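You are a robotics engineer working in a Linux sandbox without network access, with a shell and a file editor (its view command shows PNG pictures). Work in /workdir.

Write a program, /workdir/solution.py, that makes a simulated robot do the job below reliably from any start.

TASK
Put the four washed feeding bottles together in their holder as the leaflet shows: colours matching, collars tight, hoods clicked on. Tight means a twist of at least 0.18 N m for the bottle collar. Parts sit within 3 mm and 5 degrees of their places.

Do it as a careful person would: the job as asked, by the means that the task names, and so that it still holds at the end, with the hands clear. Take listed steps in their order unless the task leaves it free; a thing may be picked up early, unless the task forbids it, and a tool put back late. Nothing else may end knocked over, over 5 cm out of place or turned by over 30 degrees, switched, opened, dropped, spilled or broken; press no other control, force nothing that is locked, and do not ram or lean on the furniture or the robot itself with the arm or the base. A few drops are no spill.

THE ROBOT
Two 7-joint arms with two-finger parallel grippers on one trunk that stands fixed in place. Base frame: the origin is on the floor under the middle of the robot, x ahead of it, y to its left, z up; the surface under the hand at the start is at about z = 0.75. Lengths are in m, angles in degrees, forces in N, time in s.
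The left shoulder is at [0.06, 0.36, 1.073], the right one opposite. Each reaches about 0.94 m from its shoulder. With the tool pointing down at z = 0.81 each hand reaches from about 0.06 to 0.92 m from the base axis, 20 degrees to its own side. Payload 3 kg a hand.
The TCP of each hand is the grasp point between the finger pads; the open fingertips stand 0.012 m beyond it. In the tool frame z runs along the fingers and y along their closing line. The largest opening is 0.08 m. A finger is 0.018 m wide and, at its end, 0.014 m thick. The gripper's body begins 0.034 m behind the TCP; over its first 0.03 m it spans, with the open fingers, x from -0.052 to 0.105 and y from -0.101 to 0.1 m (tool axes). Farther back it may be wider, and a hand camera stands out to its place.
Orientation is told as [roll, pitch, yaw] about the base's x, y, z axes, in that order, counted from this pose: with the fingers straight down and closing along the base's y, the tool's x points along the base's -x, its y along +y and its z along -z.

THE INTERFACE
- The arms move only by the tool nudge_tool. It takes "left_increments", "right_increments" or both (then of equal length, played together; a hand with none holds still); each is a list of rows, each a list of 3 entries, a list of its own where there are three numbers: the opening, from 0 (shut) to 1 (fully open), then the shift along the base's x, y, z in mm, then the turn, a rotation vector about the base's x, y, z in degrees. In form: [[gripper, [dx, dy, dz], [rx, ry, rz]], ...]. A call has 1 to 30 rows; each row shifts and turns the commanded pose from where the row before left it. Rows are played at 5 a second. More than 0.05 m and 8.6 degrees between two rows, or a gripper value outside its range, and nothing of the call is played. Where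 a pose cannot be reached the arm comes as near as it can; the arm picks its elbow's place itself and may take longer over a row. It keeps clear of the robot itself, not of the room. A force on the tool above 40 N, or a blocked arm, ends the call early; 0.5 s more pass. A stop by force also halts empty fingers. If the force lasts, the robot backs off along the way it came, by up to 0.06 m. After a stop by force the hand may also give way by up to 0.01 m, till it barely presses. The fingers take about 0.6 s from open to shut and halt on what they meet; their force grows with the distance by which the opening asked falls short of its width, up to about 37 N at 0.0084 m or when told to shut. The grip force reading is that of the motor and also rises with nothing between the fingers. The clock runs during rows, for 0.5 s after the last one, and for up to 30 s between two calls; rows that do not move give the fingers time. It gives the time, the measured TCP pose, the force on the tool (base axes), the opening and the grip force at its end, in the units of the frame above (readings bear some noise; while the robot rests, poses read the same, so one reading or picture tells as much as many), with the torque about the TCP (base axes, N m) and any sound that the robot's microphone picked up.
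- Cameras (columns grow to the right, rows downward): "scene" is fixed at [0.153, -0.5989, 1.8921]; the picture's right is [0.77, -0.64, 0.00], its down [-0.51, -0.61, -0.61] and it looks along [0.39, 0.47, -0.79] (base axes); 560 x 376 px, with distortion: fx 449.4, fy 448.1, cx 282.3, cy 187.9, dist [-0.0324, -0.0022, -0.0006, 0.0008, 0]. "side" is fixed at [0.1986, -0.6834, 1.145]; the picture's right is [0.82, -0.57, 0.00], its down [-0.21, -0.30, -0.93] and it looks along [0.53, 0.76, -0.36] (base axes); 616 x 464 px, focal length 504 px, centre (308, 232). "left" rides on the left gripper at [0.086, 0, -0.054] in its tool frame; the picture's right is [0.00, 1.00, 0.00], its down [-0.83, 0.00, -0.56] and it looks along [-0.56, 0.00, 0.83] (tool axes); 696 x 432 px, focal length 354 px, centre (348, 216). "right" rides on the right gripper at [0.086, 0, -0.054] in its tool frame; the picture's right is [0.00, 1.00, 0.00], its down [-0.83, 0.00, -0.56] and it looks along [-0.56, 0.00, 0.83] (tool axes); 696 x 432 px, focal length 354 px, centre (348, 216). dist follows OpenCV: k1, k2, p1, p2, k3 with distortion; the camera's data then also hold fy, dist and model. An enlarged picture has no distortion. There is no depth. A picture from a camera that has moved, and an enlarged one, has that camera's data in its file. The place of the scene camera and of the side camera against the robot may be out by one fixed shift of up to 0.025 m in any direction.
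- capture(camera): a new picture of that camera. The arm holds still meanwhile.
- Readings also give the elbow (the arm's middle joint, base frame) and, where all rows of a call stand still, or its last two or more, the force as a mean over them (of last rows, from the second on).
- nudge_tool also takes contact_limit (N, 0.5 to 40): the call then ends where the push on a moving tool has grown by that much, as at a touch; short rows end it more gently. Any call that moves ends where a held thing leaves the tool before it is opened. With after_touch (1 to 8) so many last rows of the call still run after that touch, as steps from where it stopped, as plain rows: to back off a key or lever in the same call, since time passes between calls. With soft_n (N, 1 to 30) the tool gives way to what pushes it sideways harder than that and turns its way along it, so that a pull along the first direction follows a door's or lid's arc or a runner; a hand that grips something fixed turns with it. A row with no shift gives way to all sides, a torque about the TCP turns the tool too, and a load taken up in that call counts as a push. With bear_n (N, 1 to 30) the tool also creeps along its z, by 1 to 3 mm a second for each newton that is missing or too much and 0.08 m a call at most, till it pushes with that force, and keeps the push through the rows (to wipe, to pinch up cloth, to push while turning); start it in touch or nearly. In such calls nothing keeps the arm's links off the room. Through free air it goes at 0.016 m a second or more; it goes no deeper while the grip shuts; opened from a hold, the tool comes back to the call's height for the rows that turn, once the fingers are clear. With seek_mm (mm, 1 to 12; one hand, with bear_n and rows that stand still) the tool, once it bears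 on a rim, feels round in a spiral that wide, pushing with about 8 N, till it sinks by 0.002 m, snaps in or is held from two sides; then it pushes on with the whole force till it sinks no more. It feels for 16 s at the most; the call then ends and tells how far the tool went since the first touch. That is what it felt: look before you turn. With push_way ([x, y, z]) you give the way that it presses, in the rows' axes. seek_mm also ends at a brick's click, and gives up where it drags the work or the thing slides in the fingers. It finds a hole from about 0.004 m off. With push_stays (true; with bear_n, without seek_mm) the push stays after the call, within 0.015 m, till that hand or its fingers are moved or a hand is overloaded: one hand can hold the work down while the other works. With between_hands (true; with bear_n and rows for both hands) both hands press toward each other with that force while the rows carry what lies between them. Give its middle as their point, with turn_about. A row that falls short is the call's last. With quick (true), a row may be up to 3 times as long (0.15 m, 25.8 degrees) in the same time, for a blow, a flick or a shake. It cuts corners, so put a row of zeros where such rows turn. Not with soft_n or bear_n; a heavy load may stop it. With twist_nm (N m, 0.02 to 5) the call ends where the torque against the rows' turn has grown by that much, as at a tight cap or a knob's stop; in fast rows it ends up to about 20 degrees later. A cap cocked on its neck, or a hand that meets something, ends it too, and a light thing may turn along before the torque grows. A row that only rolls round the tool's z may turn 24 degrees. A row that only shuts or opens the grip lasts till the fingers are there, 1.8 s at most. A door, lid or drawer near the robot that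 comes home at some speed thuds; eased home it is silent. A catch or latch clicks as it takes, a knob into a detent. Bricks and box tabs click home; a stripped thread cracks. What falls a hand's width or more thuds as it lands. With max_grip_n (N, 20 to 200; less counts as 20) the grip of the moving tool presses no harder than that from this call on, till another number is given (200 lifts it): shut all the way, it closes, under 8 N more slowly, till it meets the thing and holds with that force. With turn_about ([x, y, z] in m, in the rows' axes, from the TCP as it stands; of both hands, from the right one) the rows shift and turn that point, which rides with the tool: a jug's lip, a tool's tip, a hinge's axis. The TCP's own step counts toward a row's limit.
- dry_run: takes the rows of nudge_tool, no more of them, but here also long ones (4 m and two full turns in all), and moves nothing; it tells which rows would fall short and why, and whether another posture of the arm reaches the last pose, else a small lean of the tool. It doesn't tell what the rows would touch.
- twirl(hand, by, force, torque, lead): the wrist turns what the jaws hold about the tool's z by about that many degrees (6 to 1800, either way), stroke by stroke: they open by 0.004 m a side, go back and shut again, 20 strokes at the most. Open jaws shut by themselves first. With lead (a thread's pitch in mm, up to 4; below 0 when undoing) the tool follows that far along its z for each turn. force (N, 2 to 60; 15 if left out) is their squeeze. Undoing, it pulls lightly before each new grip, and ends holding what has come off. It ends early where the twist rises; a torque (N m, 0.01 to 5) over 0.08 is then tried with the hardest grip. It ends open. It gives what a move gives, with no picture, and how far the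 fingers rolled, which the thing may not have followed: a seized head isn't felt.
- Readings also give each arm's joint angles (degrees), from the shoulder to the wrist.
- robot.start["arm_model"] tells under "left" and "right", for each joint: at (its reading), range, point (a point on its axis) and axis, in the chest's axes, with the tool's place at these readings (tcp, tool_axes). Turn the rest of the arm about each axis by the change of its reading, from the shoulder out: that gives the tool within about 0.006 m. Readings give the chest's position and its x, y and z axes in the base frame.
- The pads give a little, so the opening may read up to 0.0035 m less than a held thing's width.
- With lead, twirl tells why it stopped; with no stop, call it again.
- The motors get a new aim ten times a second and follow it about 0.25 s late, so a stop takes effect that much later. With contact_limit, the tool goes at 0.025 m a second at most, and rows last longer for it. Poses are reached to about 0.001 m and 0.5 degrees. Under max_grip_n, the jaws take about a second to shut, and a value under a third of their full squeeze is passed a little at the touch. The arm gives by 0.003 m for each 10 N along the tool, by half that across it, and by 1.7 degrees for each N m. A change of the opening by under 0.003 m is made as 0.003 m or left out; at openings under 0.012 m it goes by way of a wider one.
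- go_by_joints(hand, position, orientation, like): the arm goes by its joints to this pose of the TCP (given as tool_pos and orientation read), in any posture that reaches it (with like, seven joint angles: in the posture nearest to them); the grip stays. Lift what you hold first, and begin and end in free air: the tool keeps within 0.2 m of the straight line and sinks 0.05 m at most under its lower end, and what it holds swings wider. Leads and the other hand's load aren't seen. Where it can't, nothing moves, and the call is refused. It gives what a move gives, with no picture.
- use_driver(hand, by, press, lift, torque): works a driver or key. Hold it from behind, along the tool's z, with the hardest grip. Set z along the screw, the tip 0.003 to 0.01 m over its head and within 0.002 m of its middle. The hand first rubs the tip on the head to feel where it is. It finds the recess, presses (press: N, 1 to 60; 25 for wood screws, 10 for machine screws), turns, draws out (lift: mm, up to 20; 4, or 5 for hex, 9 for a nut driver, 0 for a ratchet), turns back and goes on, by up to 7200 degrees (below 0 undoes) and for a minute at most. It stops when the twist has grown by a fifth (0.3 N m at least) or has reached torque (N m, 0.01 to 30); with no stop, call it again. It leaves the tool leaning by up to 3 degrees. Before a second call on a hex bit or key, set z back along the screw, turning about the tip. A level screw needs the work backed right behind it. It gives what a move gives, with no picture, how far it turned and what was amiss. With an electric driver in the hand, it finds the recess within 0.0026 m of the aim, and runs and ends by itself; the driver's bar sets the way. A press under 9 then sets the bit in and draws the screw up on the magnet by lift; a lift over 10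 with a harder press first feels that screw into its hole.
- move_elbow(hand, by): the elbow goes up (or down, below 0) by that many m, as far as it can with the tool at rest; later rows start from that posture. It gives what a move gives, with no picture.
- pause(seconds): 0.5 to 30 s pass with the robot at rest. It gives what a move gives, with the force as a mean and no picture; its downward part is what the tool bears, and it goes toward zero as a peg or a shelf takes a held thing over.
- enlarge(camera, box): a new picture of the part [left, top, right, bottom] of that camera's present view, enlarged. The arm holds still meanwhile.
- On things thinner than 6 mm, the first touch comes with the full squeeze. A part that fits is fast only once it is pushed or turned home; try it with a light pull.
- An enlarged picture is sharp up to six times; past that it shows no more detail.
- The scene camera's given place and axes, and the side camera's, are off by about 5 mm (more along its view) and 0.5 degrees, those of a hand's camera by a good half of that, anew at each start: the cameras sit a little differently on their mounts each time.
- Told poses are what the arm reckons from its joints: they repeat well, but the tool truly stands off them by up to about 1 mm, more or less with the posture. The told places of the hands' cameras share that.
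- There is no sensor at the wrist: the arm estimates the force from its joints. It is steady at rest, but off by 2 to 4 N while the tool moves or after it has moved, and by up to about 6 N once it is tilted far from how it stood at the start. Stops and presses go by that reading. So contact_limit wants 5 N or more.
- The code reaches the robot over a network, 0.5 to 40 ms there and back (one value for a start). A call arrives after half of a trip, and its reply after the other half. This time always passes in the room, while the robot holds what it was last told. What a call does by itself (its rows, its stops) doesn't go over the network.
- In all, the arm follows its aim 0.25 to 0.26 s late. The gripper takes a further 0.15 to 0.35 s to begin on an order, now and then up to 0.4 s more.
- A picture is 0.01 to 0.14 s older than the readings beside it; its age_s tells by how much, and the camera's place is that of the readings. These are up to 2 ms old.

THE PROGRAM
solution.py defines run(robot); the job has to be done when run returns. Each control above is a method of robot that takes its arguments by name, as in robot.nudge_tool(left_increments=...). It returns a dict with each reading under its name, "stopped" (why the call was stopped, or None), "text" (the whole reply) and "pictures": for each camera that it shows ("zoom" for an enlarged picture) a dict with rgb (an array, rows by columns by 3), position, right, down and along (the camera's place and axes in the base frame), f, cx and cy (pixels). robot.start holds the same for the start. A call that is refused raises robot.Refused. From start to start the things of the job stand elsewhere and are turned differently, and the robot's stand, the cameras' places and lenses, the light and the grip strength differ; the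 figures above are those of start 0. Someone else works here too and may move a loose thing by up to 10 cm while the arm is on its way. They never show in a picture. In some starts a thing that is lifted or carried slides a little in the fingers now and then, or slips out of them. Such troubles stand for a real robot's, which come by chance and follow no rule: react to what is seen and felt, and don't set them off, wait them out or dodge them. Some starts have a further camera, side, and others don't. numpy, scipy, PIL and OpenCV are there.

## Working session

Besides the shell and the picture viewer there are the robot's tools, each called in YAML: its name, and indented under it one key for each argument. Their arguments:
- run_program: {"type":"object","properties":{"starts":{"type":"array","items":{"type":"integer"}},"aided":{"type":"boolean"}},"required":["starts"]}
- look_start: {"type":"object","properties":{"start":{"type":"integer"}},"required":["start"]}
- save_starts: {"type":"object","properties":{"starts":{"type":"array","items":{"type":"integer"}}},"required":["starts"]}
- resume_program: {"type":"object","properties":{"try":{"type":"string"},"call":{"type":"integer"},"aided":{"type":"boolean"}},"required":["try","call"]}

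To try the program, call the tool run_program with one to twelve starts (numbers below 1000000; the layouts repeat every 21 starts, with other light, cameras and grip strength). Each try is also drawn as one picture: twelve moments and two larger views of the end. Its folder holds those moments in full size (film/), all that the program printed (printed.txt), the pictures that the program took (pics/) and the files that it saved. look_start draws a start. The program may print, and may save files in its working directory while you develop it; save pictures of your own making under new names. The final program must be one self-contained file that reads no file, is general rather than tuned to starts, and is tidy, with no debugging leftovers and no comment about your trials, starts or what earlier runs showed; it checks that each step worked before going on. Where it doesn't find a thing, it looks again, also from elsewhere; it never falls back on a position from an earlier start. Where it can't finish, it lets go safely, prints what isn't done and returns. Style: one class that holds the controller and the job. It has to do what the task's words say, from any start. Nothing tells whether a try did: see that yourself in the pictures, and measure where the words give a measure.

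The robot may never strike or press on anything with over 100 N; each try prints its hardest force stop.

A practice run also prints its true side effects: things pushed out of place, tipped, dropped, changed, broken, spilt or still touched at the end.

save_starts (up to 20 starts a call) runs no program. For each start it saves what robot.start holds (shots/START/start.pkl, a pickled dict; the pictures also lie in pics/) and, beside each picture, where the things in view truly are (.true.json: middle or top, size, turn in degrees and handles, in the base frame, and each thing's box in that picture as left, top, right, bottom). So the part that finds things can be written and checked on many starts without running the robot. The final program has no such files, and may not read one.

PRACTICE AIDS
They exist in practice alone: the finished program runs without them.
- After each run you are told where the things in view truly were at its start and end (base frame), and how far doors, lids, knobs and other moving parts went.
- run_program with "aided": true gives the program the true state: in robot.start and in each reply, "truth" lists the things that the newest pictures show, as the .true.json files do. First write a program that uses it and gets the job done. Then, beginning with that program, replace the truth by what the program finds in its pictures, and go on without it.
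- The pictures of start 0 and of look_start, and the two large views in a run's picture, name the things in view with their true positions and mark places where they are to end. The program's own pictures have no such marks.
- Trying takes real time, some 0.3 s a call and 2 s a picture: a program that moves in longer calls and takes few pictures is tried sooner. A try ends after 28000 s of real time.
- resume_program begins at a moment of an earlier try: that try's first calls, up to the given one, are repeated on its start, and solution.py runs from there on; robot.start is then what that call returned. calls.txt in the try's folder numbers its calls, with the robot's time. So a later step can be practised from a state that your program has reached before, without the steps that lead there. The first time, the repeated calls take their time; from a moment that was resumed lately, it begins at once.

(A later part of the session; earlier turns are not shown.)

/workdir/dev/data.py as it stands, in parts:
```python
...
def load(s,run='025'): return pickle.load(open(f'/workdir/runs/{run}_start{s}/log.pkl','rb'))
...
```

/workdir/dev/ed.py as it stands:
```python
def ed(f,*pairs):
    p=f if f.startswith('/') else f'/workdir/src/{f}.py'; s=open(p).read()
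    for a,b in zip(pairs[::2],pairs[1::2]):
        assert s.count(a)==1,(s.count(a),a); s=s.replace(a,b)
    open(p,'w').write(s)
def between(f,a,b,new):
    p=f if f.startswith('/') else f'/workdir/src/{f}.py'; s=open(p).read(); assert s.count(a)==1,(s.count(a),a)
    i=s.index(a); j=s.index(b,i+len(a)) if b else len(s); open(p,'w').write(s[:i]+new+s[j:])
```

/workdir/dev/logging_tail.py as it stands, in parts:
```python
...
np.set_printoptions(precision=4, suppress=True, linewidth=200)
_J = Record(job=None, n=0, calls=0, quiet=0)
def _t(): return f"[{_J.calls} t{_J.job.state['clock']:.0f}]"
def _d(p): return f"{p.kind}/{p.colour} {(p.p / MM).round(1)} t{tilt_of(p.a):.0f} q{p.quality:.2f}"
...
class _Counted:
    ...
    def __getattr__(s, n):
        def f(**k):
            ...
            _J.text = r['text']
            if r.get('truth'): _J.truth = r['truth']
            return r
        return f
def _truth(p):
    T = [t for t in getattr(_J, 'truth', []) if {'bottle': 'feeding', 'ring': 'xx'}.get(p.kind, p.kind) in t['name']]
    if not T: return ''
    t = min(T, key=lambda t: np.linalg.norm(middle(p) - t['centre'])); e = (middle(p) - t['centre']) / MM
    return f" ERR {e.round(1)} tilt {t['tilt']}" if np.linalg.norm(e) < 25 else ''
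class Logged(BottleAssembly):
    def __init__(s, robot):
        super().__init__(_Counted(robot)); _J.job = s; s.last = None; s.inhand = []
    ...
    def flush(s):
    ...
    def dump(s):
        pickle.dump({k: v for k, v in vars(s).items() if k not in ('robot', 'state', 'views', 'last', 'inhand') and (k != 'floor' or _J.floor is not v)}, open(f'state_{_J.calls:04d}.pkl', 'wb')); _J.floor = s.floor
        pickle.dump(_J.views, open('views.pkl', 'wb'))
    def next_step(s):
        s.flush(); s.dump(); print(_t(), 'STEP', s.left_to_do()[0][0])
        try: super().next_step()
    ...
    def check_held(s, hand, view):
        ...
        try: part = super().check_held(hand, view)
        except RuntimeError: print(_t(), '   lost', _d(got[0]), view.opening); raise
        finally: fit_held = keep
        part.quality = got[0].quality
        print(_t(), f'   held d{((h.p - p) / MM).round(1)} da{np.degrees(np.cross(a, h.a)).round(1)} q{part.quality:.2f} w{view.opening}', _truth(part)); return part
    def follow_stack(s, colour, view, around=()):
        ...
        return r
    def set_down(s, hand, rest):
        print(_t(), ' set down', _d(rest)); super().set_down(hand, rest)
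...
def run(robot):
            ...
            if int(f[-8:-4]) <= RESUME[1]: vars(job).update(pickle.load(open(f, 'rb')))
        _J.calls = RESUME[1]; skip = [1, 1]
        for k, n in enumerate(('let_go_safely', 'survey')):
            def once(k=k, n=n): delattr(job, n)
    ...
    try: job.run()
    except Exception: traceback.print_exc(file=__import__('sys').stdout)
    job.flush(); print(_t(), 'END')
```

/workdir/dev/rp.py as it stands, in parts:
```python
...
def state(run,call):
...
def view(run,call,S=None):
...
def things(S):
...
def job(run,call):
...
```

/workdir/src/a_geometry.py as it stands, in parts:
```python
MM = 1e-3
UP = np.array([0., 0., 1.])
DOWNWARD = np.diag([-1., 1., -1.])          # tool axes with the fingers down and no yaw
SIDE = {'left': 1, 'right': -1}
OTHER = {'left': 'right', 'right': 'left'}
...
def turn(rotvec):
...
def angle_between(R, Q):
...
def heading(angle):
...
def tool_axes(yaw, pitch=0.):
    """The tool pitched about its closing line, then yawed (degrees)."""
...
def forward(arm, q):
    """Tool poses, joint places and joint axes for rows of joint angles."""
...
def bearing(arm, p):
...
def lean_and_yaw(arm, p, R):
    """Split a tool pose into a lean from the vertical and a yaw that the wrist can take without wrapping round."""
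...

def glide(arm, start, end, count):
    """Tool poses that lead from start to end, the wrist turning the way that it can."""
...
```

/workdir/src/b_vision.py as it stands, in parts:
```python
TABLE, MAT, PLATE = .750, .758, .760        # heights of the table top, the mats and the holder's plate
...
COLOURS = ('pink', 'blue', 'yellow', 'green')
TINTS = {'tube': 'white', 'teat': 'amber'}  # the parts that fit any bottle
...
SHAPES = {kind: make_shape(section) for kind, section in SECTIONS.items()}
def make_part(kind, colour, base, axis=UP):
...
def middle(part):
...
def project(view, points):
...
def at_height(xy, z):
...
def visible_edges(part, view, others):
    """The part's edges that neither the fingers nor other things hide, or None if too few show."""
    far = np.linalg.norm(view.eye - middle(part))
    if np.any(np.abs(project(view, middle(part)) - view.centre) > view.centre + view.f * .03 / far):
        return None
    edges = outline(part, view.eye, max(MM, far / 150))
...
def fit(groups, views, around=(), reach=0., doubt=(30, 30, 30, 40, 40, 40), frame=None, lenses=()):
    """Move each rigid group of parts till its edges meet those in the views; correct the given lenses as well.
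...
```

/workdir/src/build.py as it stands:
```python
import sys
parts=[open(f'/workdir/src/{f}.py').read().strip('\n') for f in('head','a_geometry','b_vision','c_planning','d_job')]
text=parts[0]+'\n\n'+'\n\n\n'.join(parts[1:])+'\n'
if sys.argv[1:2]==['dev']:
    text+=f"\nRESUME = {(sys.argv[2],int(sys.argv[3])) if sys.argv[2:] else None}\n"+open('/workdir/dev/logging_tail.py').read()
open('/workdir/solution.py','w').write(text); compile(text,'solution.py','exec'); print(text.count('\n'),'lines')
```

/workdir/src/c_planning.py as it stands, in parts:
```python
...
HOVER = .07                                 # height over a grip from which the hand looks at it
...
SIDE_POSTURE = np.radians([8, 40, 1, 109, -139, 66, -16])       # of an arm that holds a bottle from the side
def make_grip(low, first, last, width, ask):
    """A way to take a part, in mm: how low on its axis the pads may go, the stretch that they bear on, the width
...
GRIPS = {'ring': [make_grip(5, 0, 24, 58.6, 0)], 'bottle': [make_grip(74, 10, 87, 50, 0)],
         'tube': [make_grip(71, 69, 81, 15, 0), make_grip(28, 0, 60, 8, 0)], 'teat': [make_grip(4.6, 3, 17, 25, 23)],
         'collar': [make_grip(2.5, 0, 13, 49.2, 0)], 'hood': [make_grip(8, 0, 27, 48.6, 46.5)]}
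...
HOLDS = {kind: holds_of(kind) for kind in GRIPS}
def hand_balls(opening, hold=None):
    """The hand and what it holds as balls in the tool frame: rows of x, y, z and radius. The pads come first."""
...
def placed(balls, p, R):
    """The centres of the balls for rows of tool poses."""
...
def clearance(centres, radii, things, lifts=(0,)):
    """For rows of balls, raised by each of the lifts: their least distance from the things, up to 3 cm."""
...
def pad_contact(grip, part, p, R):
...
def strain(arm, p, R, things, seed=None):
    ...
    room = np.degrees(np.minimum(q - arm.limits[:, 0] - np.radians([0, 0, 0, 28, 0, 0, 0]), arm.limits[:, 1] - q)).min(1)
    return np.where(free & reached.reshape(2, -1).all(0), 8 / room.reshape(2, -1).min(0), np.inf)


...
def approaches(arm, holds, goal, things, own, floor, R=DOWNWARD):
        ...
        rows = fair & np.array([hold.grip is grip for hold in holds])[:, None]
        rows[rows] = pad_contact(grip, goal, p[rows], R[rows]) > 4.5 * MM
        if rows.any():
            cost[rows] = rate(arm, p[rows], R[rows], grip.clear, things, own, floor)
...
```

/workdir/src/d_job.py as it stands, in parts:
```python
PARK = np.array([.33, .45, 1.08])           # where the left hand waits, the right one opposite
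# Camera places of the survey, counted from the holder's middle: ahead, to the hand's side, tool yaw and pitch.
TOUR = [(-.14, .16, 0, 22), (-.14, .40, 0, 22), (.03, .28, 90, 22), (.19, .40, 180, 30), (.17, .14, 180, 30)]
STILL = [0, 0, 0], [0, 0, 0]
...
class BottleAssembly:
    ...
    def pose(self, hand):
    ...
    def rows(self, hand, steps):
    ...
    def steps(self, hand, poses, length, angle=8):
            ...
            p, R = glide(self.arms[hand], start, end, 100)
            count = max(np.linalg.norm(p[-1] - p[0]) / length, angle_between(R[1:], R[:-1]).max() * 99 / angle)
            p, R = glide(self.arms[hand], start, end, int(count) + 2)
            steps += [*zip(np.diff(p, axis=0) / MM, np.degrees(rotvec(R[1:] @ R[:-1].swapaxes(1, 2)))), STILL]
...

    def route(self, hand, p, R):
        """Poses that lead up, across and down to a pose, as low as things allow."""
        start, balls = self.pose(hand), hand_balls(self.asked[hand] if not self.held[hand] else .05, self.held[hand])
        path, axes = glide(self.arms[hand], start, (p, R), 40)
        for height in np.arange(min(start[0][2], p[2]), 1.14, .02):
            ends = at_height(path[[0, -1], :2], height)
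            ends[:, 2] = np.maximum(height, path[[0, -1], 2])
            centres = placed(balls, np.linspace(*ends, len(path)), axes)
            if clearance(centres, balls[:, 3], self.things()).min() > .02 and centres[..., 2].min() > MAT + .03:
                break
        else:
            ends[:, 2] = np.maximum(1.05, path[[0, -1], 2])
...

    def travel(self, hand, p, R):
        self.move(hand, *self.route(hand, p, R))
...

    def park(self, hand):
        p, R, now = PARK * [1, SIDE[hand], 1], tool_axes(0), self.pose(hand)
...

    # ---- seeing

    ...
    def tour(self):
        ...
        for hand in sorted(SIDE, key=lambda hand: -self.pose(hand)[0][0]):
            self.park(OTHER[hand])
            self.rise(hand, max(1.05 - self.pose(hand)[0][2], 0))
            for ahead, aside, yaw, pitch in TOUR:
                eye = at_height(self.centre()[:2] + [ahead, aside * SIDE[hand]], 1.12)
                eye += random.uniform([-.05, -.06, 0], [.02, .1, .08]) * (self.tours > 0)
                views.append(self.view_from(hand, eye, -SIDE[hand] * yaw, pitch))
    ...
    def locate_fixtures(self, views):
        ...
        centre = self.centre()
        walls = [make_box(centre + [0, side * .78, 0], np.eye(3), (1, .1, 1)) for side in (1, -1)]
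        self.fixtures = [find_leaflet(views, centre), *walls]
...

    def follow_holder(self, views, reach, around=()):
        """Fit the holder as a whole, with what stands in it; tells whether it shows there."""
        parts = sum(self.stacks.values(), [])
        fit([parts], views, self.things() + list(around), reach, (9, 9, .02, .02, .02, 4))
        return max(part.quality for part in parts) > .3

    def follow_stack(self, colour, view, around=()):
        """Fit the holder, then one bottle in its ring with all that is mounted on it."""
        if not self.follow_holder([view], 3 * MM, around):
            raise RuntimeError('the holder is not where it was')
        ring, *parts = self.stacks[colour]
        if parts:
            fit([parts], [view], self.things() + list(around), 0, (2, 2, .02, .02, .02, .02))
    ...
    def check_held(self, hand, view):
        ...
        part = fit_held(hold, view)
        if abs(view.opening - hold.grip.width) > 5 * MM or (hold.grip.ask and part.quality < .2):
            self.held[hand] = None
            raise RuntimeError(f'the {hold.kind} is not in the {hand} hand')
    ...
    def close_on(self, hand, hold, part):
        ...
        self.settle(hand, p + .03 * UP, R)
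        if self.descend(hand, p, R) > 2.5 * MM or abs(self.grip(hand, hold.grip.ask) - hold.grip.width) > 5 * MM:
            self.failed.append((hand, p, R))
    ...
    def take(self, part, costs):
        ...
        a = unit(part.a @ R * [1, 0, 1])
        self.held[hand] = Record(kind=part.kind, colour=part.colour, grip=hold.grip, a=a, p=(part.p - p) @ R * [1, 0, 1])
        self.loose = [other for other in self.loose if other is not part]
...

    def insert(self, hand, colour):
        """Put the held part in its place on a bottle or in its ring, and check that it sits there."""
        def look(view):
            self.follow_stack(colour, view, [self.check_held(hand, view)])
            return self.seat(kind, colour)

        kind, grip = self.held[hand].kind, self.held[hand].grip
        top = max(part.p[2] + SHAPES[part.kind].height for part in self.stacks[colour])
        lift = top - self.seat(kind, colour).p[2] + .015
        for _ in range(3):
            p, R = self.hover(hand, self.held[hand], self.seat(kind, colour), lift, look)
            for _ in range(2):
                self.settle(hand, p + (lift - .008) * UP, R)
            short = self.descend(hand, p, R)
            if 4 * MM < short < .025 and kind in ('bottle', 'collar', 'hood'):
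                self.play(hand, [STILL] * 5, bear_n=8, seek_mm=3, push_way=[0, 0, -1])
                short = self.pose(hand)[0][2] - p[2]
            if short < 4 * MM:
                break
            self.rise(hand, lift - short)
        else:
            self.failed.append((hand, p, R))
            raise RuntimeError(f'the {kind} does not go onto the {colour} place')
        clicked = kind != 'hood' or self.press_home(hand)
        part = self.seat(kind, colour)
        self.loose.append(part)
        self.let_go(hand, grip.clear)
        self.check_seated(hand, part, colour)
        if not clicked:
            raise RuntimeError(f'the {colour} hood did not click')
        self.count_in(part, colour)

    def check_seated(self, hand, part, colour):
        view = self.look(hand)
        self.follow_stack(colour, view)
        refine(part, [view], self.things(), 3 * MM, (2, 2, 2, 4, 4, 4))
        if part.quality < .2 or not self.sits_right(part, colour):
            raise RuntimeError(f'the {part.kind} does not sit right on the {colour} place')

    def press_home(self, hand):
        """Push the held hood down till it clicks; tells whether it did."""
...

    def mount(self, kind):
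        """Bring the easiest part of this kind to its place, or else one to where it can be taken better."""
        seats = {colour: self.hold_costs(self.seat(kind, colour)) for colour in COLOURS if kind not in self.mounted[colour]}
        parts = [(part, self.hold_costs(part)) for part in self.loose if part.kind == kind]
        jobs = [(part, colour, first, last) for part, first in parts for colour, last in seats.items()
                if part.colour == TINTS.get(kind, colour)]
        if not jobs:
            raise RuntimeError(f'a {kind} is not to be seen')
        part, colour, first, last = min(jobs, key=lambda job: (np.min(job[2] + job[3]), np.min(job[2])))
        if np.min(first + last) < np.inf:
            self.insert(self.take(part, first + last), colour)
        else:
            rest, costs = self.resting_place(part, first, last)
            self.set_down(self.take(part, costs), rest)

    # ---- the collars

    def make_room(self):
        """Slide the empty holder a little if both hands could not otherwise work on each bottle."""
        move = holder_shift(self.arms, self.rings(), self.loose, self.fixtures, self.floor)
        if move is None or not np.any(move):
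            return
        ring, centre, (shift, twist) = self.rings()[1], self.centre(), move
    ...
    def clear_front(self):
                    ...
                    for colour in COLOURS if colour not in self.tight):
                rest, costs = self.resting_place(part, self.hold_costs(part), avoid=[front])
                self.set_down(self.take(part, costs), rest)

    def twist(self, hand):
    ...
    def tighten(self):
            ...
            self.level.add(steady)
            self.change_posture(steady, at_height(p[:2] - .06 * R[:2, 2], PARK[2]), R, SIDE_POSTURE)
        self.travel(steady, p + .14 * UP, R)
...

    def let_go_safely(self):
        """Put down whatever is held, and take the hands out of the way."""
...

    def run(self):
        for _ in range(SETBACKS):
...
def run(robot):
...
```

```bash
cd /workdir && sed -n '/STEP teat/,$p' runs/028_start0/printed.txt | cut -c1-220 | head -70; cat runs/028_start0/calls.txt | sed -n '55,82p' | tr '\n' ';'
```

```text
[264 t416] STEP teat
[264 t416]  take right teat/amber [ 533.2 -114.2  758.7] t0 q0.69 slant 0 w0.025
[274 t440]    down [ 0.3  0.3 -0.1] F [-0.2, -0.1, 3.0] tilt 0
[275 t441]    stop stopped in row 3 (right hand): the held thing left the tool None [0.5328, -0.1146, 0.7754] F [-0.9, -0.5, 1.8] w 0.0222
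[275 t441]    seen teat/amber [ 532.6 -114.5  758.8] t0 q0.58 moved [-0.7 -0.3  0.1]  ERR [-0.5  0.4  0.6] tilt 0 tool [0.5, -0.5, 0.3] w 0.0222 3.3
[278 t443]    held d[-0.3  0.1  0.1] da[ 0.1  0.8 -0. ] q0.70 w0.0221  ERR [0.  0.9 0.4] tilt 0
[283 t448]    held d[-0.1  0.1 -0.1] da[-0.   0.1  0. ] q0.74 w0.0221  ERR [-0.5  0.9  0.6] tilt 1
[283 t448]    stack green [669.    8.7 760. ] d[-0.5  0.6 -0. ] off-ring [-0.1 -0.4] q [0.49, 0.39, 0.26]  ERR [-0.   0.7 -0. ] tilt 0
[286 t453]    stop stopped in row 6 (right hand): the force on the tool changed by as much as was asked None [0.6698, 0.0087, 0.9023] F [-0.5, -1.6, 0.8] w 0.0221
[286 t453]    down [ 1.1  0.1 10.7] F [-0.5, -1.6, 0.8] tilt 1
[292 t457]    held d[ 1.1 -0.1 -0.6] da[-0.1  5.9  0. ] q0.73 w0.0221  ERR [-0.7  0.8  0.9] tilt 5
[292 t457]    stack green [668.7   8.8 760. ] d[-0.3  0.1  0. ] off-ring [-0.2 -0.4] q [0.6, 0.46, 0.49]  ERR [-0.3  0.8 -0. ] tilt 0
[297 t462]    held d[-0.3 -0.1 -0. ] da[ 0.  -0.4 -0. ] q0.75 w0.0221  ERR [0.  0.5 0.7] tilt 1
[297 t462]    stack green [668.8   8.7 760. ] d[ 0.2 -0.2  0. ] off-ring [-0.1 -0.4] q [0.58, 0.45, 0.44]  ERR [-0.1  0.7 -0. ] tilt 0
[300 t466]    stop stopped in row 6 (right hand): the force on the tool changed by as much as was asked None [0.6679, 0.0097, 0.9022] F [-1.9, 0.5, 3.2] w 0.0221
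[300 t466]    down [ 0.1  0.9 11.3] F [-1.9, 0.5, 3.2] tilt 7
[306 t471]    held d[ 0.5  0.3 -0.2] da[ 0.  -0.2 -0. ] q0.71 w0.0221  ERR [-0.7  0.5  0.8] tilt 1
[306 t471]    stack green [668.7   9.1 760. ] d[-0.1  0.5  0. ] off-ring [-0.1 -0.3] q [0.63, 0.44, 0.37]  ERR [-0.3  1.1 -0. ] tilt 0
[309 t475]    stop stopped in row 6 (right hand): the force on the tool changed by as much as was asked None [0.6683, 0.009, 0.902] F [-0.5, 1.9, 1.2] w 0.022
[309 t475]    down [ 0.1  0.1 11.2] F [-0.5, 1.9, 1.2] tilt 6
[310 t476] FAILED
Setback: the teat does not go onto the green place
[310 t476]  set down teat/amber [490.6 125.5 750. ] t0 q0.00
[315 t482]    held d[ 0.1 -0.1  0.1] da[-0.   0.1  0. ] q0.63 w0.0221  ERR [-0.5  0.3  0.7] tilt 1
[317 t485]    down [-0.   0.4  0.7] F [-2.0, -0.4, 4.2] tilt 6
[354 t536] SURVEY [0.6716 0.1262 0.76  ] 4 blocks; wanted [] cpu 12 [array([0.6, 1. , 1. ]), array([-1.1, -2.6, -0.9])]
   weak: []
[354 t536] STEP teat
[354 t536]  take right teat/amber [675.3 -87.2 758.8] t1 q0.65 slant 0 w0.025
[363 t565]    down [-0.6  0.  -0.7] F [-1.9, 0.9, -1.0] tilt 0
[364 t566]    seen teat/amber [674.9 -87.4 759. ] t0 q0.56 moved [-0.6 -0.5  0.2]  ERR [-0.1 -0.4  0.7] tilt 0 tool [0.1, -0.2, 59.8] w 0.0231 1.4
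[365 t567]    stop stopped in row 1 (right hand): the held thing left the tool None [0.6748, -0.0882, 0.7882] F [-1.2, 0.0, -1.0] w 0.0231
[367 t568]    held d[0.3 0.3 0.1] da[-0.   1.1  0. ] q0.63 w0.0231  ERR [-0.4  0.2  1.4] tilt 0
[370 t570]    held d[-0.4 -0.3  0.4] da[ 0.  -0.3 -0. ] q0.77 w0.0231  ERR [0.1 0.5 0.5] tilt 0
[375 t575]    held d[-0.1  0.2 -0.3] da[ 0.  -0.1 -0. ] q0.63 w0.0231  ERR [0.1 0.7 1. ] tilt 1
[375 t575]    stack green [668.6   9.4 760. ] d[-0.7  0.7  0. ] off-ring [-0.3 -0.1] q [0.35, 0.36, 0.41]  ERR [-0.4  1.4  0. ] tilt 0
[378 t580]    down [-0.8 -0.4 -0.1] F [0.0, -0.3, 2.4] tilt 1
[383 t585]    stack green [668.6   9.1 760. ] d[-0.  -0.3  0. ] off-ring [-0.5 -0.2] q [0.56, 0.48, 0.22]  ERR [-0.4  1.1  0. ] tilt 0
[383 t585]    seated teat/amber [668.1   9.4 875.2] t0 q0.55 off [-0.5  0.4  0.2]  ERR [ 0.2  0.4 -0.1] tilt 0
[383 t585] STEP teat
[383 t585]  take left teat/amber [491.6 126.4 750.3] t0 q0.57 slant 0 w0.025
[393 t605]    down [ 0.9 -0.2  0.7] F [-2.1, -0.6, 0.5] tilt 1
[394 t607]    seen teat/amber [491.5 126.4 750.3] t1 q0.63 moved [-0.1 -0.1  0. ]  ERR [0.4 0.3 0.1] tilt 1 tool [0.3, -0.5, -0.2] w 0.0234 1.4
[397 t609]    held d[-0.1 -0.2 -0. ] da[-0.1  1.   0. ] q0.79 w0.0234  ERR [ 0.1  0.  -0.1] tilt 1
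[402 t614]    held d[ 0.2  0.3 -0. ] da[-0.1  0.   0. ] q0.77 w0.0234  ERR [ 0.1  1.3 -0.3] tilt 1
[402 t614]    stack blue [671.  165.6 760. ] d[-0.5 -0.1  0. ] off-ring [-0.9 -0.2] q [0.53, 0.46, 0.33]  ERR [ 0.   0.6 -0. ] tilt 0
[405 t619]    down [ 0.1 -0.6  0.3] F [1.4, -3.2, 2.0] tilt 1
[410 t625]    stack blue [671.5 165.8 760. ] d[ 0.5  0.2 -0. ] off-ring [-0.9 -0. ] q [0.54, 0.51, 0.07]  ERR [ 0.5  0.8 -0. ] tilt 0
[410 t625]    seated teat/amber [671.2 165.4 875.2] t0 q0.63 off [-0.3 -0.4  0.2]  ERR [ 0.2  0.4 -0.1] tilt 0
[410 t625] STEP teat
[410 t625]  take left teat/amber [473.3 -78.1 757.5] t23 q0.54 slant 15 w0.025
[419 t640]    down [-0.3 -0.5 -0.3] F [0.6, -1.0, -0.7] tilt 9
[420 t642]    stop stopped in row 3 (left hand): the held thing left the tool None [0.466, -0.0789, 0.7744] F [0.1, -1.7, -0.7] w 0.0231
[420 t642]    seen teat/amber [473.8 -78.2 757.5] t24 q0.71 moved [ 0.2 -0.1 -0.1]  ERR [1.2 0.7 0.7] tilt 23 tool [0.7, -8.8, -0.2] w 0.0231 1.7
[423 t644]    held d[ 0.4 -0.2  1. ] da[0.3 1.1 0.1] q0.76 w0.0231  ERR [ 1.1  0.7 -0.1] tilt 23
[428 t650]    held d[-0.2  0.2 -0.8] da[-0.   0.6 -0. ] q0.76 w0.0231  ERR [1.6 0.3 0.4] tilt 1
[428 t650]    stack yellow [671.8  87.3 760. ] d[ 0.8 -0.2  0. ] off-ring [0.5 0. ] q [0.52, 0.54, 0.24]  ERR [0.8 0.3 0. ] tilt 0
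[431 t655]    down [ 0.4 -0.1  1.1] F [1.9, -1.0, 1.5] tilt 13
[436 t660]    stack yellow [671.6  87.3 760. ] d[-0.2 -0.   0. ] off-ring [ 0.4 -0. ] q [0.5, 0.5, 0.21]  ERR [0.6 0.3 0. ] tilt 0
[436 t660]    seated teat/amber [671.6  87.3 875.2] t0 q0.42 off [0.  0.  0.2]  ERR [ 0.6  0.3 -0. ] tilt 0
[436 t660] STEP teat
[436 t660]  take right teat/amber [ 836.  -152.8  750.5] t0 q0.56 slant -30 w0.025
[446 t681]    down [-0.2 -0.4 -1. ] F [-0.2, -0.1, 0.1] tilt 30
[447 t683]    stop stopped in row 3 (right hand): the held thing left the tool None [0.835, -0.1531, 0.7694] F [-0.5, -0.5, 0.3] w 0.0231
[447 t683]    seen teat/amber [ 835.2 -152.7  750.7] t0 q0.63 moved [-1.  -0.   0.2]  ERR [0.2 0.3 0.5] tilt 0 tool [-0.1, -30.3, 0.2] w 0.0231 2.6
[450 t685]    held d[ 3.4 -0.  -1.2] da[ 0.   8.9 -0. ] q0.29 w0.0227 
[455 t692]    held d[ 5.1 -0.   1.3] da[ 0.1  5.2 -0.1] q0.31 w0.0227 
[455 t692]    stack pink [672.8 243.5 760. ] d[-1.7 -0.4  0. ] off-ring [0.3 0.3] q [0.0, 0.57, 0.2]  ERR [-0.2  0.5  0. ] tilt 0
[455 t692] FAILED
Setback: the right hand has no room at the amber teat
55 109.6 s capture;56 112.5 s dry_run;57 116.2 s nudge_tool;58 117.2 s nudge_tool;59 117.9 s nudge_tool;60 117.9 s capture;61 119.6 s nudge_tool;62 121.9 s nudge_tool;63 122.9 s nudge_tool;64 125.8 s nudge_tool;65 127.3 s nudge_tool;66 128.8 s nudge_tool;67 129.5 s nudge_tool;68 129.6 s capture;69 129.9 s dry_run;70 134.6 s nudge_tool;71 135.7 s nudge_tool;72 136.4 s nudge_tool;73 136.4 s capture;74 138.0 s nudge_tool;75 138.9 s nudge_tool;76 141.8 s nudge_tool;77 143.3 s nudge_tool;78 144.9 s nudge_tool;79 146.4 s nudge_tool;80 147.1 s nudge_tool;81 147.1 s capture;82 149.4 s dry_run;
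```

```bash
cd /workdir && ./py - <<'E'
from rp import *
j=job('028_start6',323); arm=j.arms['left']
print(arm.point.round(3), arm.axis.round(2), arm.tcp)
q=np.radians([[0,-30,0,150,0,60,0],[0,-45,0,160,0,65,0],[0,-45,0,166,0,59,0],[48,-42,-45,170,5,21,-34],[3,9,43,133,-88,69,-44]])
t,R,pl,ax=forward(arm,q)
for k in range(len(q)):
    w=pl[k,5]; print(t[k].round(3),((w-t[k])@R[k]).round(3), np.linalg.norm(w-arm.point[1]).round(3))
E
grep -n " take \|tool \[" runs/028_start6/printed.txt | cut -c1-200 | tail -12;  grep -n " take \|tool \[" runs/028_start4/printed.txt | cut -c1-200 | tail -22
```

```text
[[0.06  0.36  1.073]
 [0.06  0.36  1.073]
 [0.045 0.365 1.389]
 [0.121 0.332 1.393]
 [0.452 0.192 1.235]
 [0.452 0.192 1.235]
 [0.534 0.158 1.128]] [[ 0.    0.   -1.  ]
 [ 0.31  0.95  0.  ]
 [ 0.05 -0.02 -1.  ]
 [ 0.39  0.92  0.  ]
 [-0.75  0.32  0.59]
 [ 0.39  0.92  0.  ]
 [ 0.   -0.    1.  ]] [0.5334 0.1581 1.0276]
[0.435 0.36  1.06 ] [ 0.088  0.    -0.207] 0.347
[0.366 0.36  1.06 ] [ 0.088  0.    -0.207] 0.292
[0.354 0.36  1.021] [ 0.088  0.    -0.207] 0.258
[0.423 0.25  1.005] [ 0.073 -0.049 -0.207] 0.235
[0.539 0.091 0.999] [ 0.063 -0.061 -0.207] 0.435
25:[91 t156]  take left bottle/green [495.  294.3 758.5] t0 q0.72 slant 0 w0.05
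27:[101 t172]    seen bottle/green [494.4 293.3 758.3] t0 q0.86 moved [-0.4 -0.9 -0.3]  ERR [-0.5  0.2  0.3] tilt 0 tool [0.3, -0.2, 30.0] w 0.0489 35.0
35:[117 t191]  take left bottle/blue [421.1 322.1 758.5] t0 q0.73 slant 0 w0.05
37:[127 t207]    seen bottle/blue [420.4 322.  758.3] t0 q0.87 moved [-0.8 -0.1 -0.2]  ERR [-0.7  0.9  0.3] tilt 0 tool [-0.2, 0.4, -30.0] w 0.0492 35.7
45:[143 t226]  take left tube/white [706.  259.  750.7] t0 q0.55 slant 0 w0.015
47:[153 t245]    seen tube/white [705.9 259.1 750.7] t0 q0.67 moved [-0.3  0.2 -0. ]  ERR [-0.4  1.3  0.7] tilt 1 tool [-0.2, -0.4, -30.1] w 0.0138 35.1
55:[169 t266]  take left tube/white [510.5 253.1 762. ] t78 q0.68 slant 60 w0.015
56:[169 t266]    seen tube/white [510.5 253.1 762. ] t78 q0.68 moved [0. 0. 0.]  ERR [0.2 0.9 0.8] tilt 78 tool [0.2, 0.2, -30.0] w 0.0801 0.0
62:[203 t317]  take left tube/white [510.6 252.9 762. ] t78 q0.57 slant 60 w0.015
64:[213 t350]    seen tube/white [512.2 253.8 762. ] t78 q0.75 moved [ 1.6  1.  -0.1]  ERR [2.  0.7 0.6] tilt 78 tool [19.9, -16.3, 176.8] w 0.0129 34.9
72:[229 t373]  take left tube/white [480.  191.4 761.6] t78 q0.68 slant 45 w0.015
74:[239 t394]    seen tube/white [479.2 191.8 762. ] t78 q0.49 moved [-1.   0.3  0.1]  ERR [-1.1  1.3  0.3] tilt 79 tool [-18.3, -31.4, -30.0] w 0.0135 34.9
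47:[143 t229]  take left tube/white [617.1 242.9 762.8] t85 q0.59 slant -30 w0.015
49:[153 t247]    seen tube/white [617.4 241.8 762.7] t85 q0.58 moved [ 0.4 -1.1 -0.1]  ERR [-0.3 -0.5  1. ] tilt 85 tool [-7.7, 55.1, -76.1] w 0.0139 27.9
57:[169 t270]  take left tube/white [435.9 424.8 761.8] t78 q0.72 slant -45 w0.015
59:[179 t288]    seen tube/white [436.1 424.9 762.3] t78 q0.74 moved [0.3 0.1 0. ]  ERR [-0.2  0.3  0.7] tilt 78 tool [-13.6, 32.2, -47.8] w 0.013 27.8
67:[195 t311]  take left tube/white [438.4 283.6 762.3] t78 q0.69 slant 60 w0.015
68:[195 t311]    seen tube/white [438.4 283.6 762.3] t78 q0.69 moved [0. 0. 0.]  ERR [-1.1  0.3  0.7] tilt 78 tool [-0.3, -44.3, -94.8] w 0.08 0.1
74:[229 t361]  take left tube/white [438.5 283.5 762.2] t78 q0.63 slant 60 w0.015
75:[229 t361]    seen tube/white [438.5 283.5 762.2] t78 q0.63 moved [0. 0. 0.]  ERR [-1.   0.1  0.7] tilt 78 tool [0.2, 30.0, 179.8] w 0.08 0.0
81:[263 t422]  take left tube/white [438.5 283.6 762.1] t78 q0.68 slant 60 w0.015
82:[263 t422]    seen tube/white [438.5 283.6 762.1] t78 q0.68 moved [0. 0. 0.]  ERR [-1.   0.3  0.6] tilt 78 tool [0.2, 30.0, -179.7] w 0.08 0.1
88:[297 t486]  take left tube/white [438.5 283.4 762.2] t78 q0.69 slant 60 w0.015
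90:[308 t522]    seen tube/white [438.2 284.6 761.9] t77 q0.69 moved [-0.4  1.2  0.1]  ERR [-0.5  0.3  0.8] tilt 78 tool [17.8, -16.1, -164.4] w 0.013 28.0
101:[360 t595]  take right tube/white [449.2  18.1 754.4] t79 q0.56 slant 60 w0.015
103:[370 t629]    seen tube/white [447.7  18.2 754.2] t78 q0.57 moved [-1.4 -0.  -0. ]  ERR [-1.   0.  -0.5] tilt 79 tool [-1.5, -18.5, 9.6] w 0.013 27.7
115:[422 t705]  take left tube/white [469.3 -75.2 755. ] t79 q0.55 slant 60 w0.015
117:[432 t738]    seen tube/white [467.9 -74.7 754.3] t78 q0.65 moved [-1.3  0.5  0. ]  ERR [-1.1 -0.3  0.8] tilt 78 tool [8.8, -17.4, -18.1] w 0.0129 28.0
129:[484 t808]  take right tube/white [448.2  42.7 754.4] t78 q0.57 slant -30 w0.015
131:[494 t836]    seen tube/white [448.1  42.9 754.2] t78 q0.40 moved [-0.1  0.4 -0.1]  ERR [-0.6 -0.2  0.5] tilt 78 tool [17.1, 46.7, -156.2] w 0.0133 28.2
139:[510 t858]  take left tube/white [586.7 374.8 762.5] t79 q0.70 slant 105 w0.015
141:[521 t881]    seen tube/white [586.6 375.7 761.7] t77 q0.78 moved [0.1 1.1 0. ]  ERR [-0.3  1.   0.7] tilt 78 tool [-2.1, 27.5, 75.1] w 0.0132 27.9
147:[534 t898]  take left tube/white [467.8 -51.1 753.9] t78 q0.00 slant 60 w0.015
149:[544 t912]    seen tube/white [466.1 -53.5 754. ] t78 q0.60 moved [-1.7 -2.5  0.1]  ERR [-1.3 -0.   0.6] tilt 79 tool [5.6, -17.5, -13.6] w 0.0129 28.1
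```

```bash
cd /workdir && cat > /tmp/e1.py <<'E'
from ed import *
between('a_geometry','def glide(arm','', '''def stretch(arm, p, R):
    """The least distance that the wrist can have from the shoulder at these tool poses."""
    way, z = p - .207 * R[..., 2] - arm.point[1], R[..., 2]
    return np.hypot(np.sum(way * z, -1), np.linalg.norm(np.cross(way, z), axis=-1) - .088)


def glide(arm, start, end, count):
    """Tool poses that lead from start to end, the wrist turning the way that it can and keeping off the shoulder."""
    (lean0, yaw0), (lean1, yaw1) = lean_and_yaw(arm, *start), lean_and_yaw(arm, *end)
    s, way = np.linspace(0, 1, count)[:, None], end[0] - start[0]
    p, R = start[0] + s * way, turn(lean0 + s * (lean1 - lean0)) @ turn((yaw0 + s * (yaw1 - yaw0)) * UP) @ DOWNWARD
    far = stretch(arm, p, R)
    bow = np.maximum(min(far[0], far[-1], .33) - far, 0) * min(10 * np.linalg.norm(way[:2]), 1.3)
    return p + bow[:, None] * heading(bearing(arm, p)), R
''')
ed('b_vision','''    far = np.linalg.norm(view.eye - middle(part))
    if np.any(np.abs(project(view, middle(part)) - view.centre) > view.centre + view.f * .03 / far):
''','''    far, size = np.linalg.norm(view.eye - middle(part)), SHAPES[part.kind].radius + SHAPES[part.kind].height
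    if np.any(np.abs(project(view, middle(part)) - view.centre) > view.centre + view.f * size / far):
''')
ed('c_planning','''        rows[rows] = pad_contact(grip, goal, p[rows], R[rows]) > 4.5 * MM
''','''        rows[rows] = (raised[rows] == 0) | (pad_contact(grip, goal, p[rows], R[rows]) > 4.5 * MM)
''','make_grip(4.6, 3, 17, 25, 23)','make_grip(4.6, 3, 17, 25, 21.5)',
'''    return np.where(free & reached.reshape(2, -1).all(0), 8 / room.reshape(2, -1).min(0), np.inf)
''','''    folded = np.maximum(.3 - np.min([stretch(arm, p + lift * UP, R) for lift in (0, .1, .2)], 0), 0)
    return np.where(free & reached.reshape(2, -1).all(0), 8 / room.reshape(2, -1).min(0) + (folded / .02) ** 2, np.inf)
''')
ed('d_job',"PARK = np.array([.33, .45, 1.08]) ","PARK = np.array([.35, .39, 1.15]) ",
"(-.14, .40, 0, 22), (.03, .28, 90, 22), (.19, .40, 180, 30)","(-.14, .38, 0, 22), (.03, .28, 90, 22), (.19, .38, 180, 30)",
"[-.05, -.06, 0], [.02, .1, .08]","[-.05, -.06, 0], [.02, .07, .08]",
"side * .78, 0]","side * .72, 0]",
'''            count = max(np.linalg.norm(p[-1] - p[0]) / length, angle_between(R[1:], R[:-1]).max() * 99 / angle)
''','''            count = 99 * max(np.linalg.norm(p[1:] - p[:-1], axis=1).max() / length, angle_between(R[1:], R[:-1]).max() / angle)
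''')
between('d_job','    def route(self','    def travel(','''    def route(self, hand, p, R):
        """Poses that lead up, across and down to a pose, as low as things allow."""
        start, balls = self.pose(hand), hand_balls(self.asked[hand] if not self.held[hand] else .05, self.held[hand])
        for height in [*np.arange(min(start[0][2], p[2]), 1.14, .02), 1.05]:
            corners = [(at_height(place[:2], max(place[2], height)), axes) for place, axes in (start, (p, R))]
            centres = placed(balls, *glide(self.arms[hand], *corners, 40))
            if clearance(centres, balls[:, 3], self.things()).min() > .02 and centres[..., 2].min() > MAT + .03:
                break
        return corners + [(p, R)]

''')
between('d_job','    def park(self','    # ---- seeing','''    def twisted(self, hand):
        """Whether the upper arm has rolled so far that the elbow may swing out."""
        return abs(self.state[hand + '_joint angles'][2]) > 35

    def park(self, hand):
        """Take the hand out of the way, with the arm in its plain posture."""
        p, R, now = PARK * [1, SIDE[hand], 1], tool_axes(0), self.pose(hand)
        high = at_height(now[0][:2], max(now[0][2], 1.07))
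        self.asked[hand] = .08 if not self.held[hand] else self.asked[hand]
        if hand in self.level or self.twisted(hand):
            self.move(hand, (high, now[1]), (high - .06 * now[1][:, 2] * [1, 1, 0] * (hand in self.level), now[1]))
            self.change_posture(hand, p, R)
            self.level.discard(hand)
        elif np.linalg.norm(now[0] - p) > .01:
            self.move(hand, (high, now[1]), (p, R))

    def give_turn(self, hand):
        """Leave the table to this hand."""
        self.park(OTHER[hand])
        if hand in self.level or self.twisted(hand):
            self.park(hand)

''')
ed('d_job','''            self.park(OTHER[hand])
            self.rise(hand, max(1.05''','''            self.give_turn(hand)
            self.rise(hand, max(1.05''',
'''        self.park(OTHER[hand])
        self.asked[hand] = .08
        p, R = self.hover''','''        self.give_turn(hand)
        self.asked[hand] = .08
        p, R = self.hover''',
'''        self.park(OTHER[hand])
        p = self.over_collar''','''        self.give_turn(hand)
        p = self.over_collar''',
"at_height(p[:2] - .06 * R[:2, 2], PARK[2]), R, SIDE_POSTURE)","at_height(p[:2] - .06 * R[:2, 2], 1.07), R, SIDE_POSTURE)",
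'''        if abs(view.opening - hold.grip.width) > 5 * MM or (hold.grip.ask and part.quality < .2):
''','''        unfelt = self.state[hand + '_grasp_force'] < 2 and part.quality < .45
        if abs(view.opening - hold.grip.width) > 5.5 * MM or unfelt:
''',
"abs(self.grip(hand, hold.grip.ask) - hold.grip.width) > 5 * MM:","abs(self.grip(hand, hold.grip.ask) - hold.grip.width) > 5.5 * MM:",
"a=a, p=(part.p - p) @ R * [1, 0, 1])","a=a, p=(part.p - p) @ R * [1, 0, 1],\n                                 origin=(p, R))")
between('d_job','    def follow_holder(','    def follow_stack(','''    def follow_holder(self, views, reach, around=()):
        """Fit the holder as a whole, with what stands in it; tells whether it shows there."""
        parts, trials = sum(self.stacks.values(), []), []
        for coarse, doubt in (0, 1), (reach, 9):
            trial = [make_part(part.kind, part.colour, part.p, part.a) for part in parts]
            fit([trial], views, [*self.loose, *self.fixtures, *around], coarse, (doubt, doubt, .02, .02, .02, doubt / 2))
            trials.append((sum(part.quality for part in trial) * (1 if coarse else 1.1), trial))
        for part, fitted in zip(parts, max(trials, key=lambda trial: trial[0])[1]):
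            vars(part).update(vars(fitted))
        return max(part.quality for part in parts) > .3

''')
between('d_job','    def insert(self','    def check_seated(','''    def insert(self, hand, colour):
        """Put the held part in its place on a bottle or in its ring, and check that it sits there."""
        def look(view):
            self.follow_stack(colour, view, [self.check_held(hand, view)])
            return self.seat(kind, colour)

        kind, grip = self.held[hand].kind, self.held[hand].grip
        top = max(part.p[2] + SHAPES[part.kind].height for part in self.stacks[colour])
        lift = top - self.seat(kind, colour).p[2] + .015
        for _ in range(3):
            p, R = self.hover(hand, self.held[hand], self.seat(kind, colour), lift, look)
            for _ in range(2):
                self.settle(hand, p + (lift - .008) * UP, R)
            if self.lower_in(hand, p, R):
                break
            self.rise(hand, p[2] + lift - self.pose(hand)[0][2])
        else:
            self.failed.append((hand, p, R))
            raise RuntimeError(f'the {kind} does not go onto the {colour} place')
        clicked = kind != 'hood' or self.press_home(hand)
        part = self.seat(kind, colour)
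        self.loose.append(part)
        self.let_go(hand, grip.clear)
        self.check_seated(hand, part, colour)
        if not clicked:
            raise RuntimeError(f'the {colour} hood did not click')
        self.count_in(part, colour)

    def lower_in(self, hand, p, R):
        """Lower the held part into its place; tells whether it may be let go."""
        hold = self.held[hand]
        if hold.kind == 'teat':             # a squeezed teat is too narrow for the tube's knob, so the grip is eased
            if self.descend(hand, p + .011 * UP, R) > 3 * MM:
                return False
            self.held[hand] = None
            self.grip(hand, hold.grip.width + MM)
            self.descend(hand, p, R)
            return True
        if 4 * MM < self.descend(hand, p, R) < .025 and hold.kind != 'tube':
            self.play(hand, [STILL] * 5, bear_n=8, seek_mm=3, push_way=[0, 0, -1])
        return self.pose(hand)[0][2] - p[2] < 4 * MM

''')
between('d_job','    def mount(self','    # ---- the collars','''    def mount(self, kind):
        """Bring the easiest part of this kind to its place, or else one to where it can be taken better."""
        seats = [(colour, self.hold_costs(self.seat(kind, colour))) for colour in COLOURS if kind not in self.mounted[colour]]
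        parts = [(part, self.hold_costs(part)) for part in self.loose if part.kind == kind]
        plans = [[(np.min(first + last), np.min(first), part, colour, first, last)
                  for (part, first), (colour, last) in zip(parts, order)] for order in permutations(seats)
                 if all(part.colour == TINTS.get(kind, colour) for (part, _), (colour, _) in zip(parts, order))]
        if not parts:
            raise RuntimeError(f'a {kind} is not to be seen')
        plan = min(plans, key=lambda plan: sum(min(job[0], 30) for job in plan))
        cost, _, part, colour, first, last = min(plan, key=lambda job: job[:2])
        if cost < np.inf:
            self.insert(self.take(part, first + last), colour)
        else:
            self.shift(part, last)

    def shift(self, part, last=0., avoid=()):
        """Move a part to a better place on the table."""
        rest, costs = self.resting_place(part, self.hold_costs(part), last, avoid)
        self.set_down(self.take(part, costs), rest)

''')
ed('d_job','''                rest, costs = self.resting_place(part, self.hold_costs(part), avoid=[front])
                self.set_down(self.take(part, costs), rest)
''','''                self.shift(part, avoid=[front])
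''')
between('d_job','    def let_go_safely(','    def run(self','''    def put_down(self, hand):
        """Get rid of the held part, on a free place of the table or else where it was taken from."""
        (p, R), hold = self.pose(hand), self.held[hand]
        first, holds = np.full((2, len(HOLDS[hold.kind])), np.inf), HOLDS[hold.kind]
        first[list(SIDE).index(hand), np.argmax([(other.grip is hold.grip) * (2 + other.a @ hold.a) for other in holds])] = 0
        try:
            self.set_down(hand, self.resting_place(make_part(hold.kind, hold.colour, p + R @ hold.p, R @ hold.a), first)[0])
        except RuntimeError:
            if self.held[hand]:
                self.travel(hand, hold.origin[0] + HOVER * UP, hold.origin[1])
                self.descend(hand, *hold.origin)
                self.let_go(hand, hold.grip.clear)

    def let_go_safely(self):
        """Put down whatever is held, and take the hands out of the way."""
        self.free_hands()
        for hand in SIDE:
            if self.held[hand]:
                self.put_down(hand)
        for hand in sorted(SIDE, key=lambda hand: hand in self.level):
            self.park(hand)

''')
E
./py /tmp/e1.py && python3 src/build.py
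```

```text
1663 lines
```

```bash
cd /workdir && ls -t dev | head -30; ls /tmp/*.py /tmp/*.pkl | head -40
```

```text
rp.py
logging_tail.py
ed.py
sh.py
vt.py
data.py
e18.py
e17.py
e16.py
e15.py
e14.py
e13.py
e12.py
e11.py
kin.py
e10.py
e9.py
e8.py
e7.py
e6.py
e5.py
xlib.py
e4.py
e3.py
xvis.py
cal0.py
measure.py
vcore.py
e2.py
sheet.py
/tmp/e.py
/tmp/e1.py
/tmp/k.py
/tmp/scene105.pkl
/tmp/scene106.pkl
/tmp/scene107.pkl
/tmp/scene108.pkl
/tmp/scene109.pkl
/tmp/scene110.pkl
/tmp/scene111.pkl
/tmp/scene112.pkl
/tmp/scene113.pkl
/tmp/scene114.pkl
/tmp/scene120.pkl
/tmp/scene125.pkl
/tmp/sh.py
/tmp/t.py
/tmp/t1.py
/tmp/t2.py
/tmp/t3.py
/tmp/t4.py
/tmp/t5.py
/tmp/t6.py
```

```bash
cd /workdir && cat > /tmp/e1.py <<'E'
from ed import *
F='/workdir/dev/logging_tail.py'
ed(F,"_J = Record(job=None, n=0, calls=0, quiet=0)\n","""_J = Record(job=None, n=0, calls=0, quiet=0, t0=time.time(), worst={})
import builtins
def print(*a):
    line = ' '.join(map(str, a))
    with open('log.txt', 'a') as f: f.write(line + '\\n')
    if line.startswith(('Setback', 'Not done', 'All four', 'The hands', 'Traceback')): builtins.print((_t() + ' ' + line)[:130])
""",
"""            if r.get('truth'): _J.truth = r['truth']
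""","""            if r.get('truth'): _J.truth = r['truth']
            if n not in ('capture', 'dry_run'):
                with open('trace.txt', 'a') as f: f.write(f"{_J.calls} {n} {r['clock']:.1f} " + ' | '.join(' '.join(str(r[h + k]) for k in ('_tool_pos', '_orientation', '_joint angles', '_elbow', '_force', '_torque', '_gripper_width', '_grasp_force')) for h in SIDE if h + '_increments' in k or k.get('hand') == h) + '\\n')
            return r
        return f
class _X:
    def _x(s):
        def f():
""",
"""        pickle.dump({k: v for k, v in vars(s).items() if k not in ('robot', 'state', 'views', 'last', 'inhand') and (k != 'floor' or _J.floor is not v)}, open(f'state_{_J.calls:04d}.pkl', 'wb')); _J.floor = s.floor
""","""        pickle.dump({k: v for k, v in vars(s).items() if k not in ('robot', 'state', 'views', 'last', 'inhand', 'floor') and not callable(v)}, open(f'state_{_J.calls:04d}.pkl', 'wb'))
        if _J.floor is not s.floor: pickle.dump(s.floor, open(f'floor_{_J.calls:04d}.pkl', 'wb')); _J.floor = s.floor
""",
"print(_t(), 'STEP', s.left_to_do()[0][0])","print(_t(), 'STEP', s.left_to_do()[0][0], f'wall {time.time() - _J.t0:.0f} cpu {time.process_time():.0f}')",
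"q{part.quality:.2f} w{view.opening}', _truth(part))","q{part.quality:.2f} w{view.opening} f{s.state[hand + \"_grasp_force\"]}', _truth(part))",
"_d(got[0]), view.opening); raise","_d(got[0]), view.opening, s.state[hand + '_grasp_force']); raise",
"""        _J.calls = RESUME[1]; skip = [1, 1]
""","""        floors = [f for f in sorted(glob.glob(f'/workdir/runs/{RESUME[0]}/floor_*.pkl')) if int(f[-8:-4]) <= RESUME[1]]
        job.floor = pickle.load(open(floors[-1], 'rb')) if floors else pickle.load(open('/tmp/scene105.pkl', 'rb'))[3]
        _J.calls = RESUME[1]
""",
"    except Exception: traceback.print_exc(file=__import__('sys').stdout)\n    job.flush(); print(_t(), 'END')","    except Exception: print(traceback.format_exc())\n    job.flush(); job.dump(); print(_t(), 'END', f'wall {time.time() - _J.t0:.0f} cpu {time.process_time():.0f}')",
"    def set_down(s, hand, rest):","""    def change_posture(s, hand, *a):
        was = s.state[hand + '_joint angles']; super().change_posture(hand, *a); print(_t(), '   posture', hand, was, s.state[hand + '_joint angles'])
    def set_down(s, hand, rest):""")
s=open(F).read()
s=s.replace("""class _X:
    def _x(s):
        def f():
            return r
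        return f
""","").replace("""str(r[h + k]) for k in ('_tool""","""str(r[h + c]) for c in ('_tool""")
open(F,'w').write(s)
E
./py /tmp/e1.py && sed -n 18,36p dev/logging_tail.py | cut -c1-200 && python3 src/build.py dev 028_start0 436
```

```text
        P, N, T, s = outline(p, v.eye, max(1.5 * MM, np.linalg.norm(p.p - v.eye) / 70)); k = ~hidden(P, v.eye, [o for o in parts if o is not p and o.kind != 'box'])
        for (x, y), f in zip(project(v, P[k]), s[k]):
            if abs(x) < 3000 and abs(y) < 3000: cv2.circle(im, (int(x * 16), int(y * 16)), 12, (255, 0, 0) if f else (0, 255, 255), -1, cv2.LINE_AA, 4)
    cv2.putText(im, name, (4, 16), 0, .55, (255, 0, 255), 2)
    cv2.imwrite(f'v_{name}.jpg', im[..., ::-1], [cv2.IMWRITE_JPEG_QUALITY, 80])
class _Counted:
    def __init__(s, r): s.r = r; s.start = r.start; s.Refused = r.Refused
    def __getattr__(s, n):
        def f(**k):
            _J.calls += 1; r = getattr(s.r, n)(**k)
            _J.text = r['text']
            if r.get('truth'): _J.truth = r['truth']
            if n not in ('capture', 'dry_run'):
                with open('trace.txt', 'a') as f: f.write(f"{_J.calls} {n} {r['clock']:.1f} " + ' | '.join(' '.join(str(r[h + c]) for c in ('_tool_pos', '_orientation', '_joint angles', '_elbow', '_fo
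            return r
        return f
def _truth(p):
    T = [t for t in getattr(_J, 'truth', []) if {'bottle': 'feeding', 'ring': 'xx'}.get(p.kind, p.kind) in t['name']]
    if not T: return ''
1796 lines
```

resume_program:
  try: "028_start0"
  call: 436
  aided: true

```text
start 0: the program ran to its end; ended at 1817 s after 600 calls; force stops 0; side effects: none; picture: runs/030_start0/film.png
truly, at the start (base frame, m): bottle holder middle [0.67, 0.135, 0.767], turned -91.0 degrees; feeding bottle middle [0.649, 0.405, 0.814], turned -91.0 degrees; vent tube middle [0.478, 0.368, 0.77], turned -18.0 degrees; rubber teat middle [0.533, -0.115, 0.777], turned -67.0 degrees; feeding bottle middle [0.641, 0.533, 0.814], turned 18.0 degrees; vent tube middle [0.469, 0.466, 0.77], turned -167.0 degrees; rubber teat middle [0.466, -0.079, 0.774], turned -61.0 degrees; feeding bottle middle [0.763, 0.415, 0.814], turned 48.0 degrees; vent tube middle [0.514, 0.43, 0.77], turned -55.0 degrees; rubber teat middle [0.675, -0.088, 0.777], turned -90.0 degrees; feeding bottle middle [0.567, 0.517, 0.814], turned -90.0 degrees; vent tube middle [0.73, 0.535, 0.77], turned 35.0 degrees; rubber teat middle [0.835, -0.153, 0.769], turned -93.0 degrees; bottle collar middle [0.605, -0.134, 0.768], turned 13.0 degrees; bottle hood middle [0.741, -0.071, 0.781], turned 103.0 degrees; bottle collar middle [0.943, -0.267, 0.76], turned -126.0 degrees
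truly, at the end (base frame, m): bottle holder middle [0.671, 0.125, 0.767], turned -91.0 degrees; feeding bottle middle [0.674, 0.243, 0.816], turned 105.0 degrees; vent tube middle [0.671, 0.085, 0.847], turned -155.0 degrees; rubber teat middle [0.671, 0.164, 0.894], turned -67.0 degrees; feeding bottle middle [0.671, 0.164, 0.816], turned 22.0 degrees; vent tube middle [0.673, 0.243, 0.847], turned 28.0 degrees; rubber teat middle [0.671, 0.085, 0.894], turned 139.0 degrees; feeding bottle middle [0.67, 0.085, 0.816], turned -113.0 degrees; vent tube middle [0.669, 0.007, 0.847], turned -67.0 degrees; rubber teat middle [0.668, 0.007, 0.894], turned 104.0 degrees; feeding bottle middle [0.669, 0.007, 0.816], turned 113.0 degrees; vent tube middle [0.671, 0.164, 0.847], turned 21.0 degrees; rubber teat middle [0.673, 0.243, 0.894], turned 160.0 degrees; bottle collar middle [0.674, 0.243, 0.871], turned -12.0 degrees; bottle hood middle [0.741, -0.071, 0.781], turned 103.0 degrees; bottle collar middle [0.943, -0.267, 0.76], turned -126.0 degrees
[650 t1077] Setback: there is no way to move the blue collar
[686 t1129] Setback: there is no way to move the blue collar
[720 t1197] Setback: there is no way to move the blue collar
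[756 t1266] Setback: there is no way to move the blue collar
[790 t1334] Setback: there is no way to move the blue collar
[826 t1400] Setback: there is no way to move the blue collar
[861 t1465] Setback: there is no way to move the blue collar
[895 t1528] Setback: there is no way to move the blue collar
[930 t1592] Setback: there is no way to move the blue collar
[965 t1660] Setback: there is no way to move the blue collar
[999 t1728] Setback: there is no way to move the blue collar
[1034 t1794] Setback: there is no way to move the blue collar
[1036 t1817] Not done: collar (blue), tightening (pink), tightening (blue), tightening (yellow), tightening (green), hood (pink),
```

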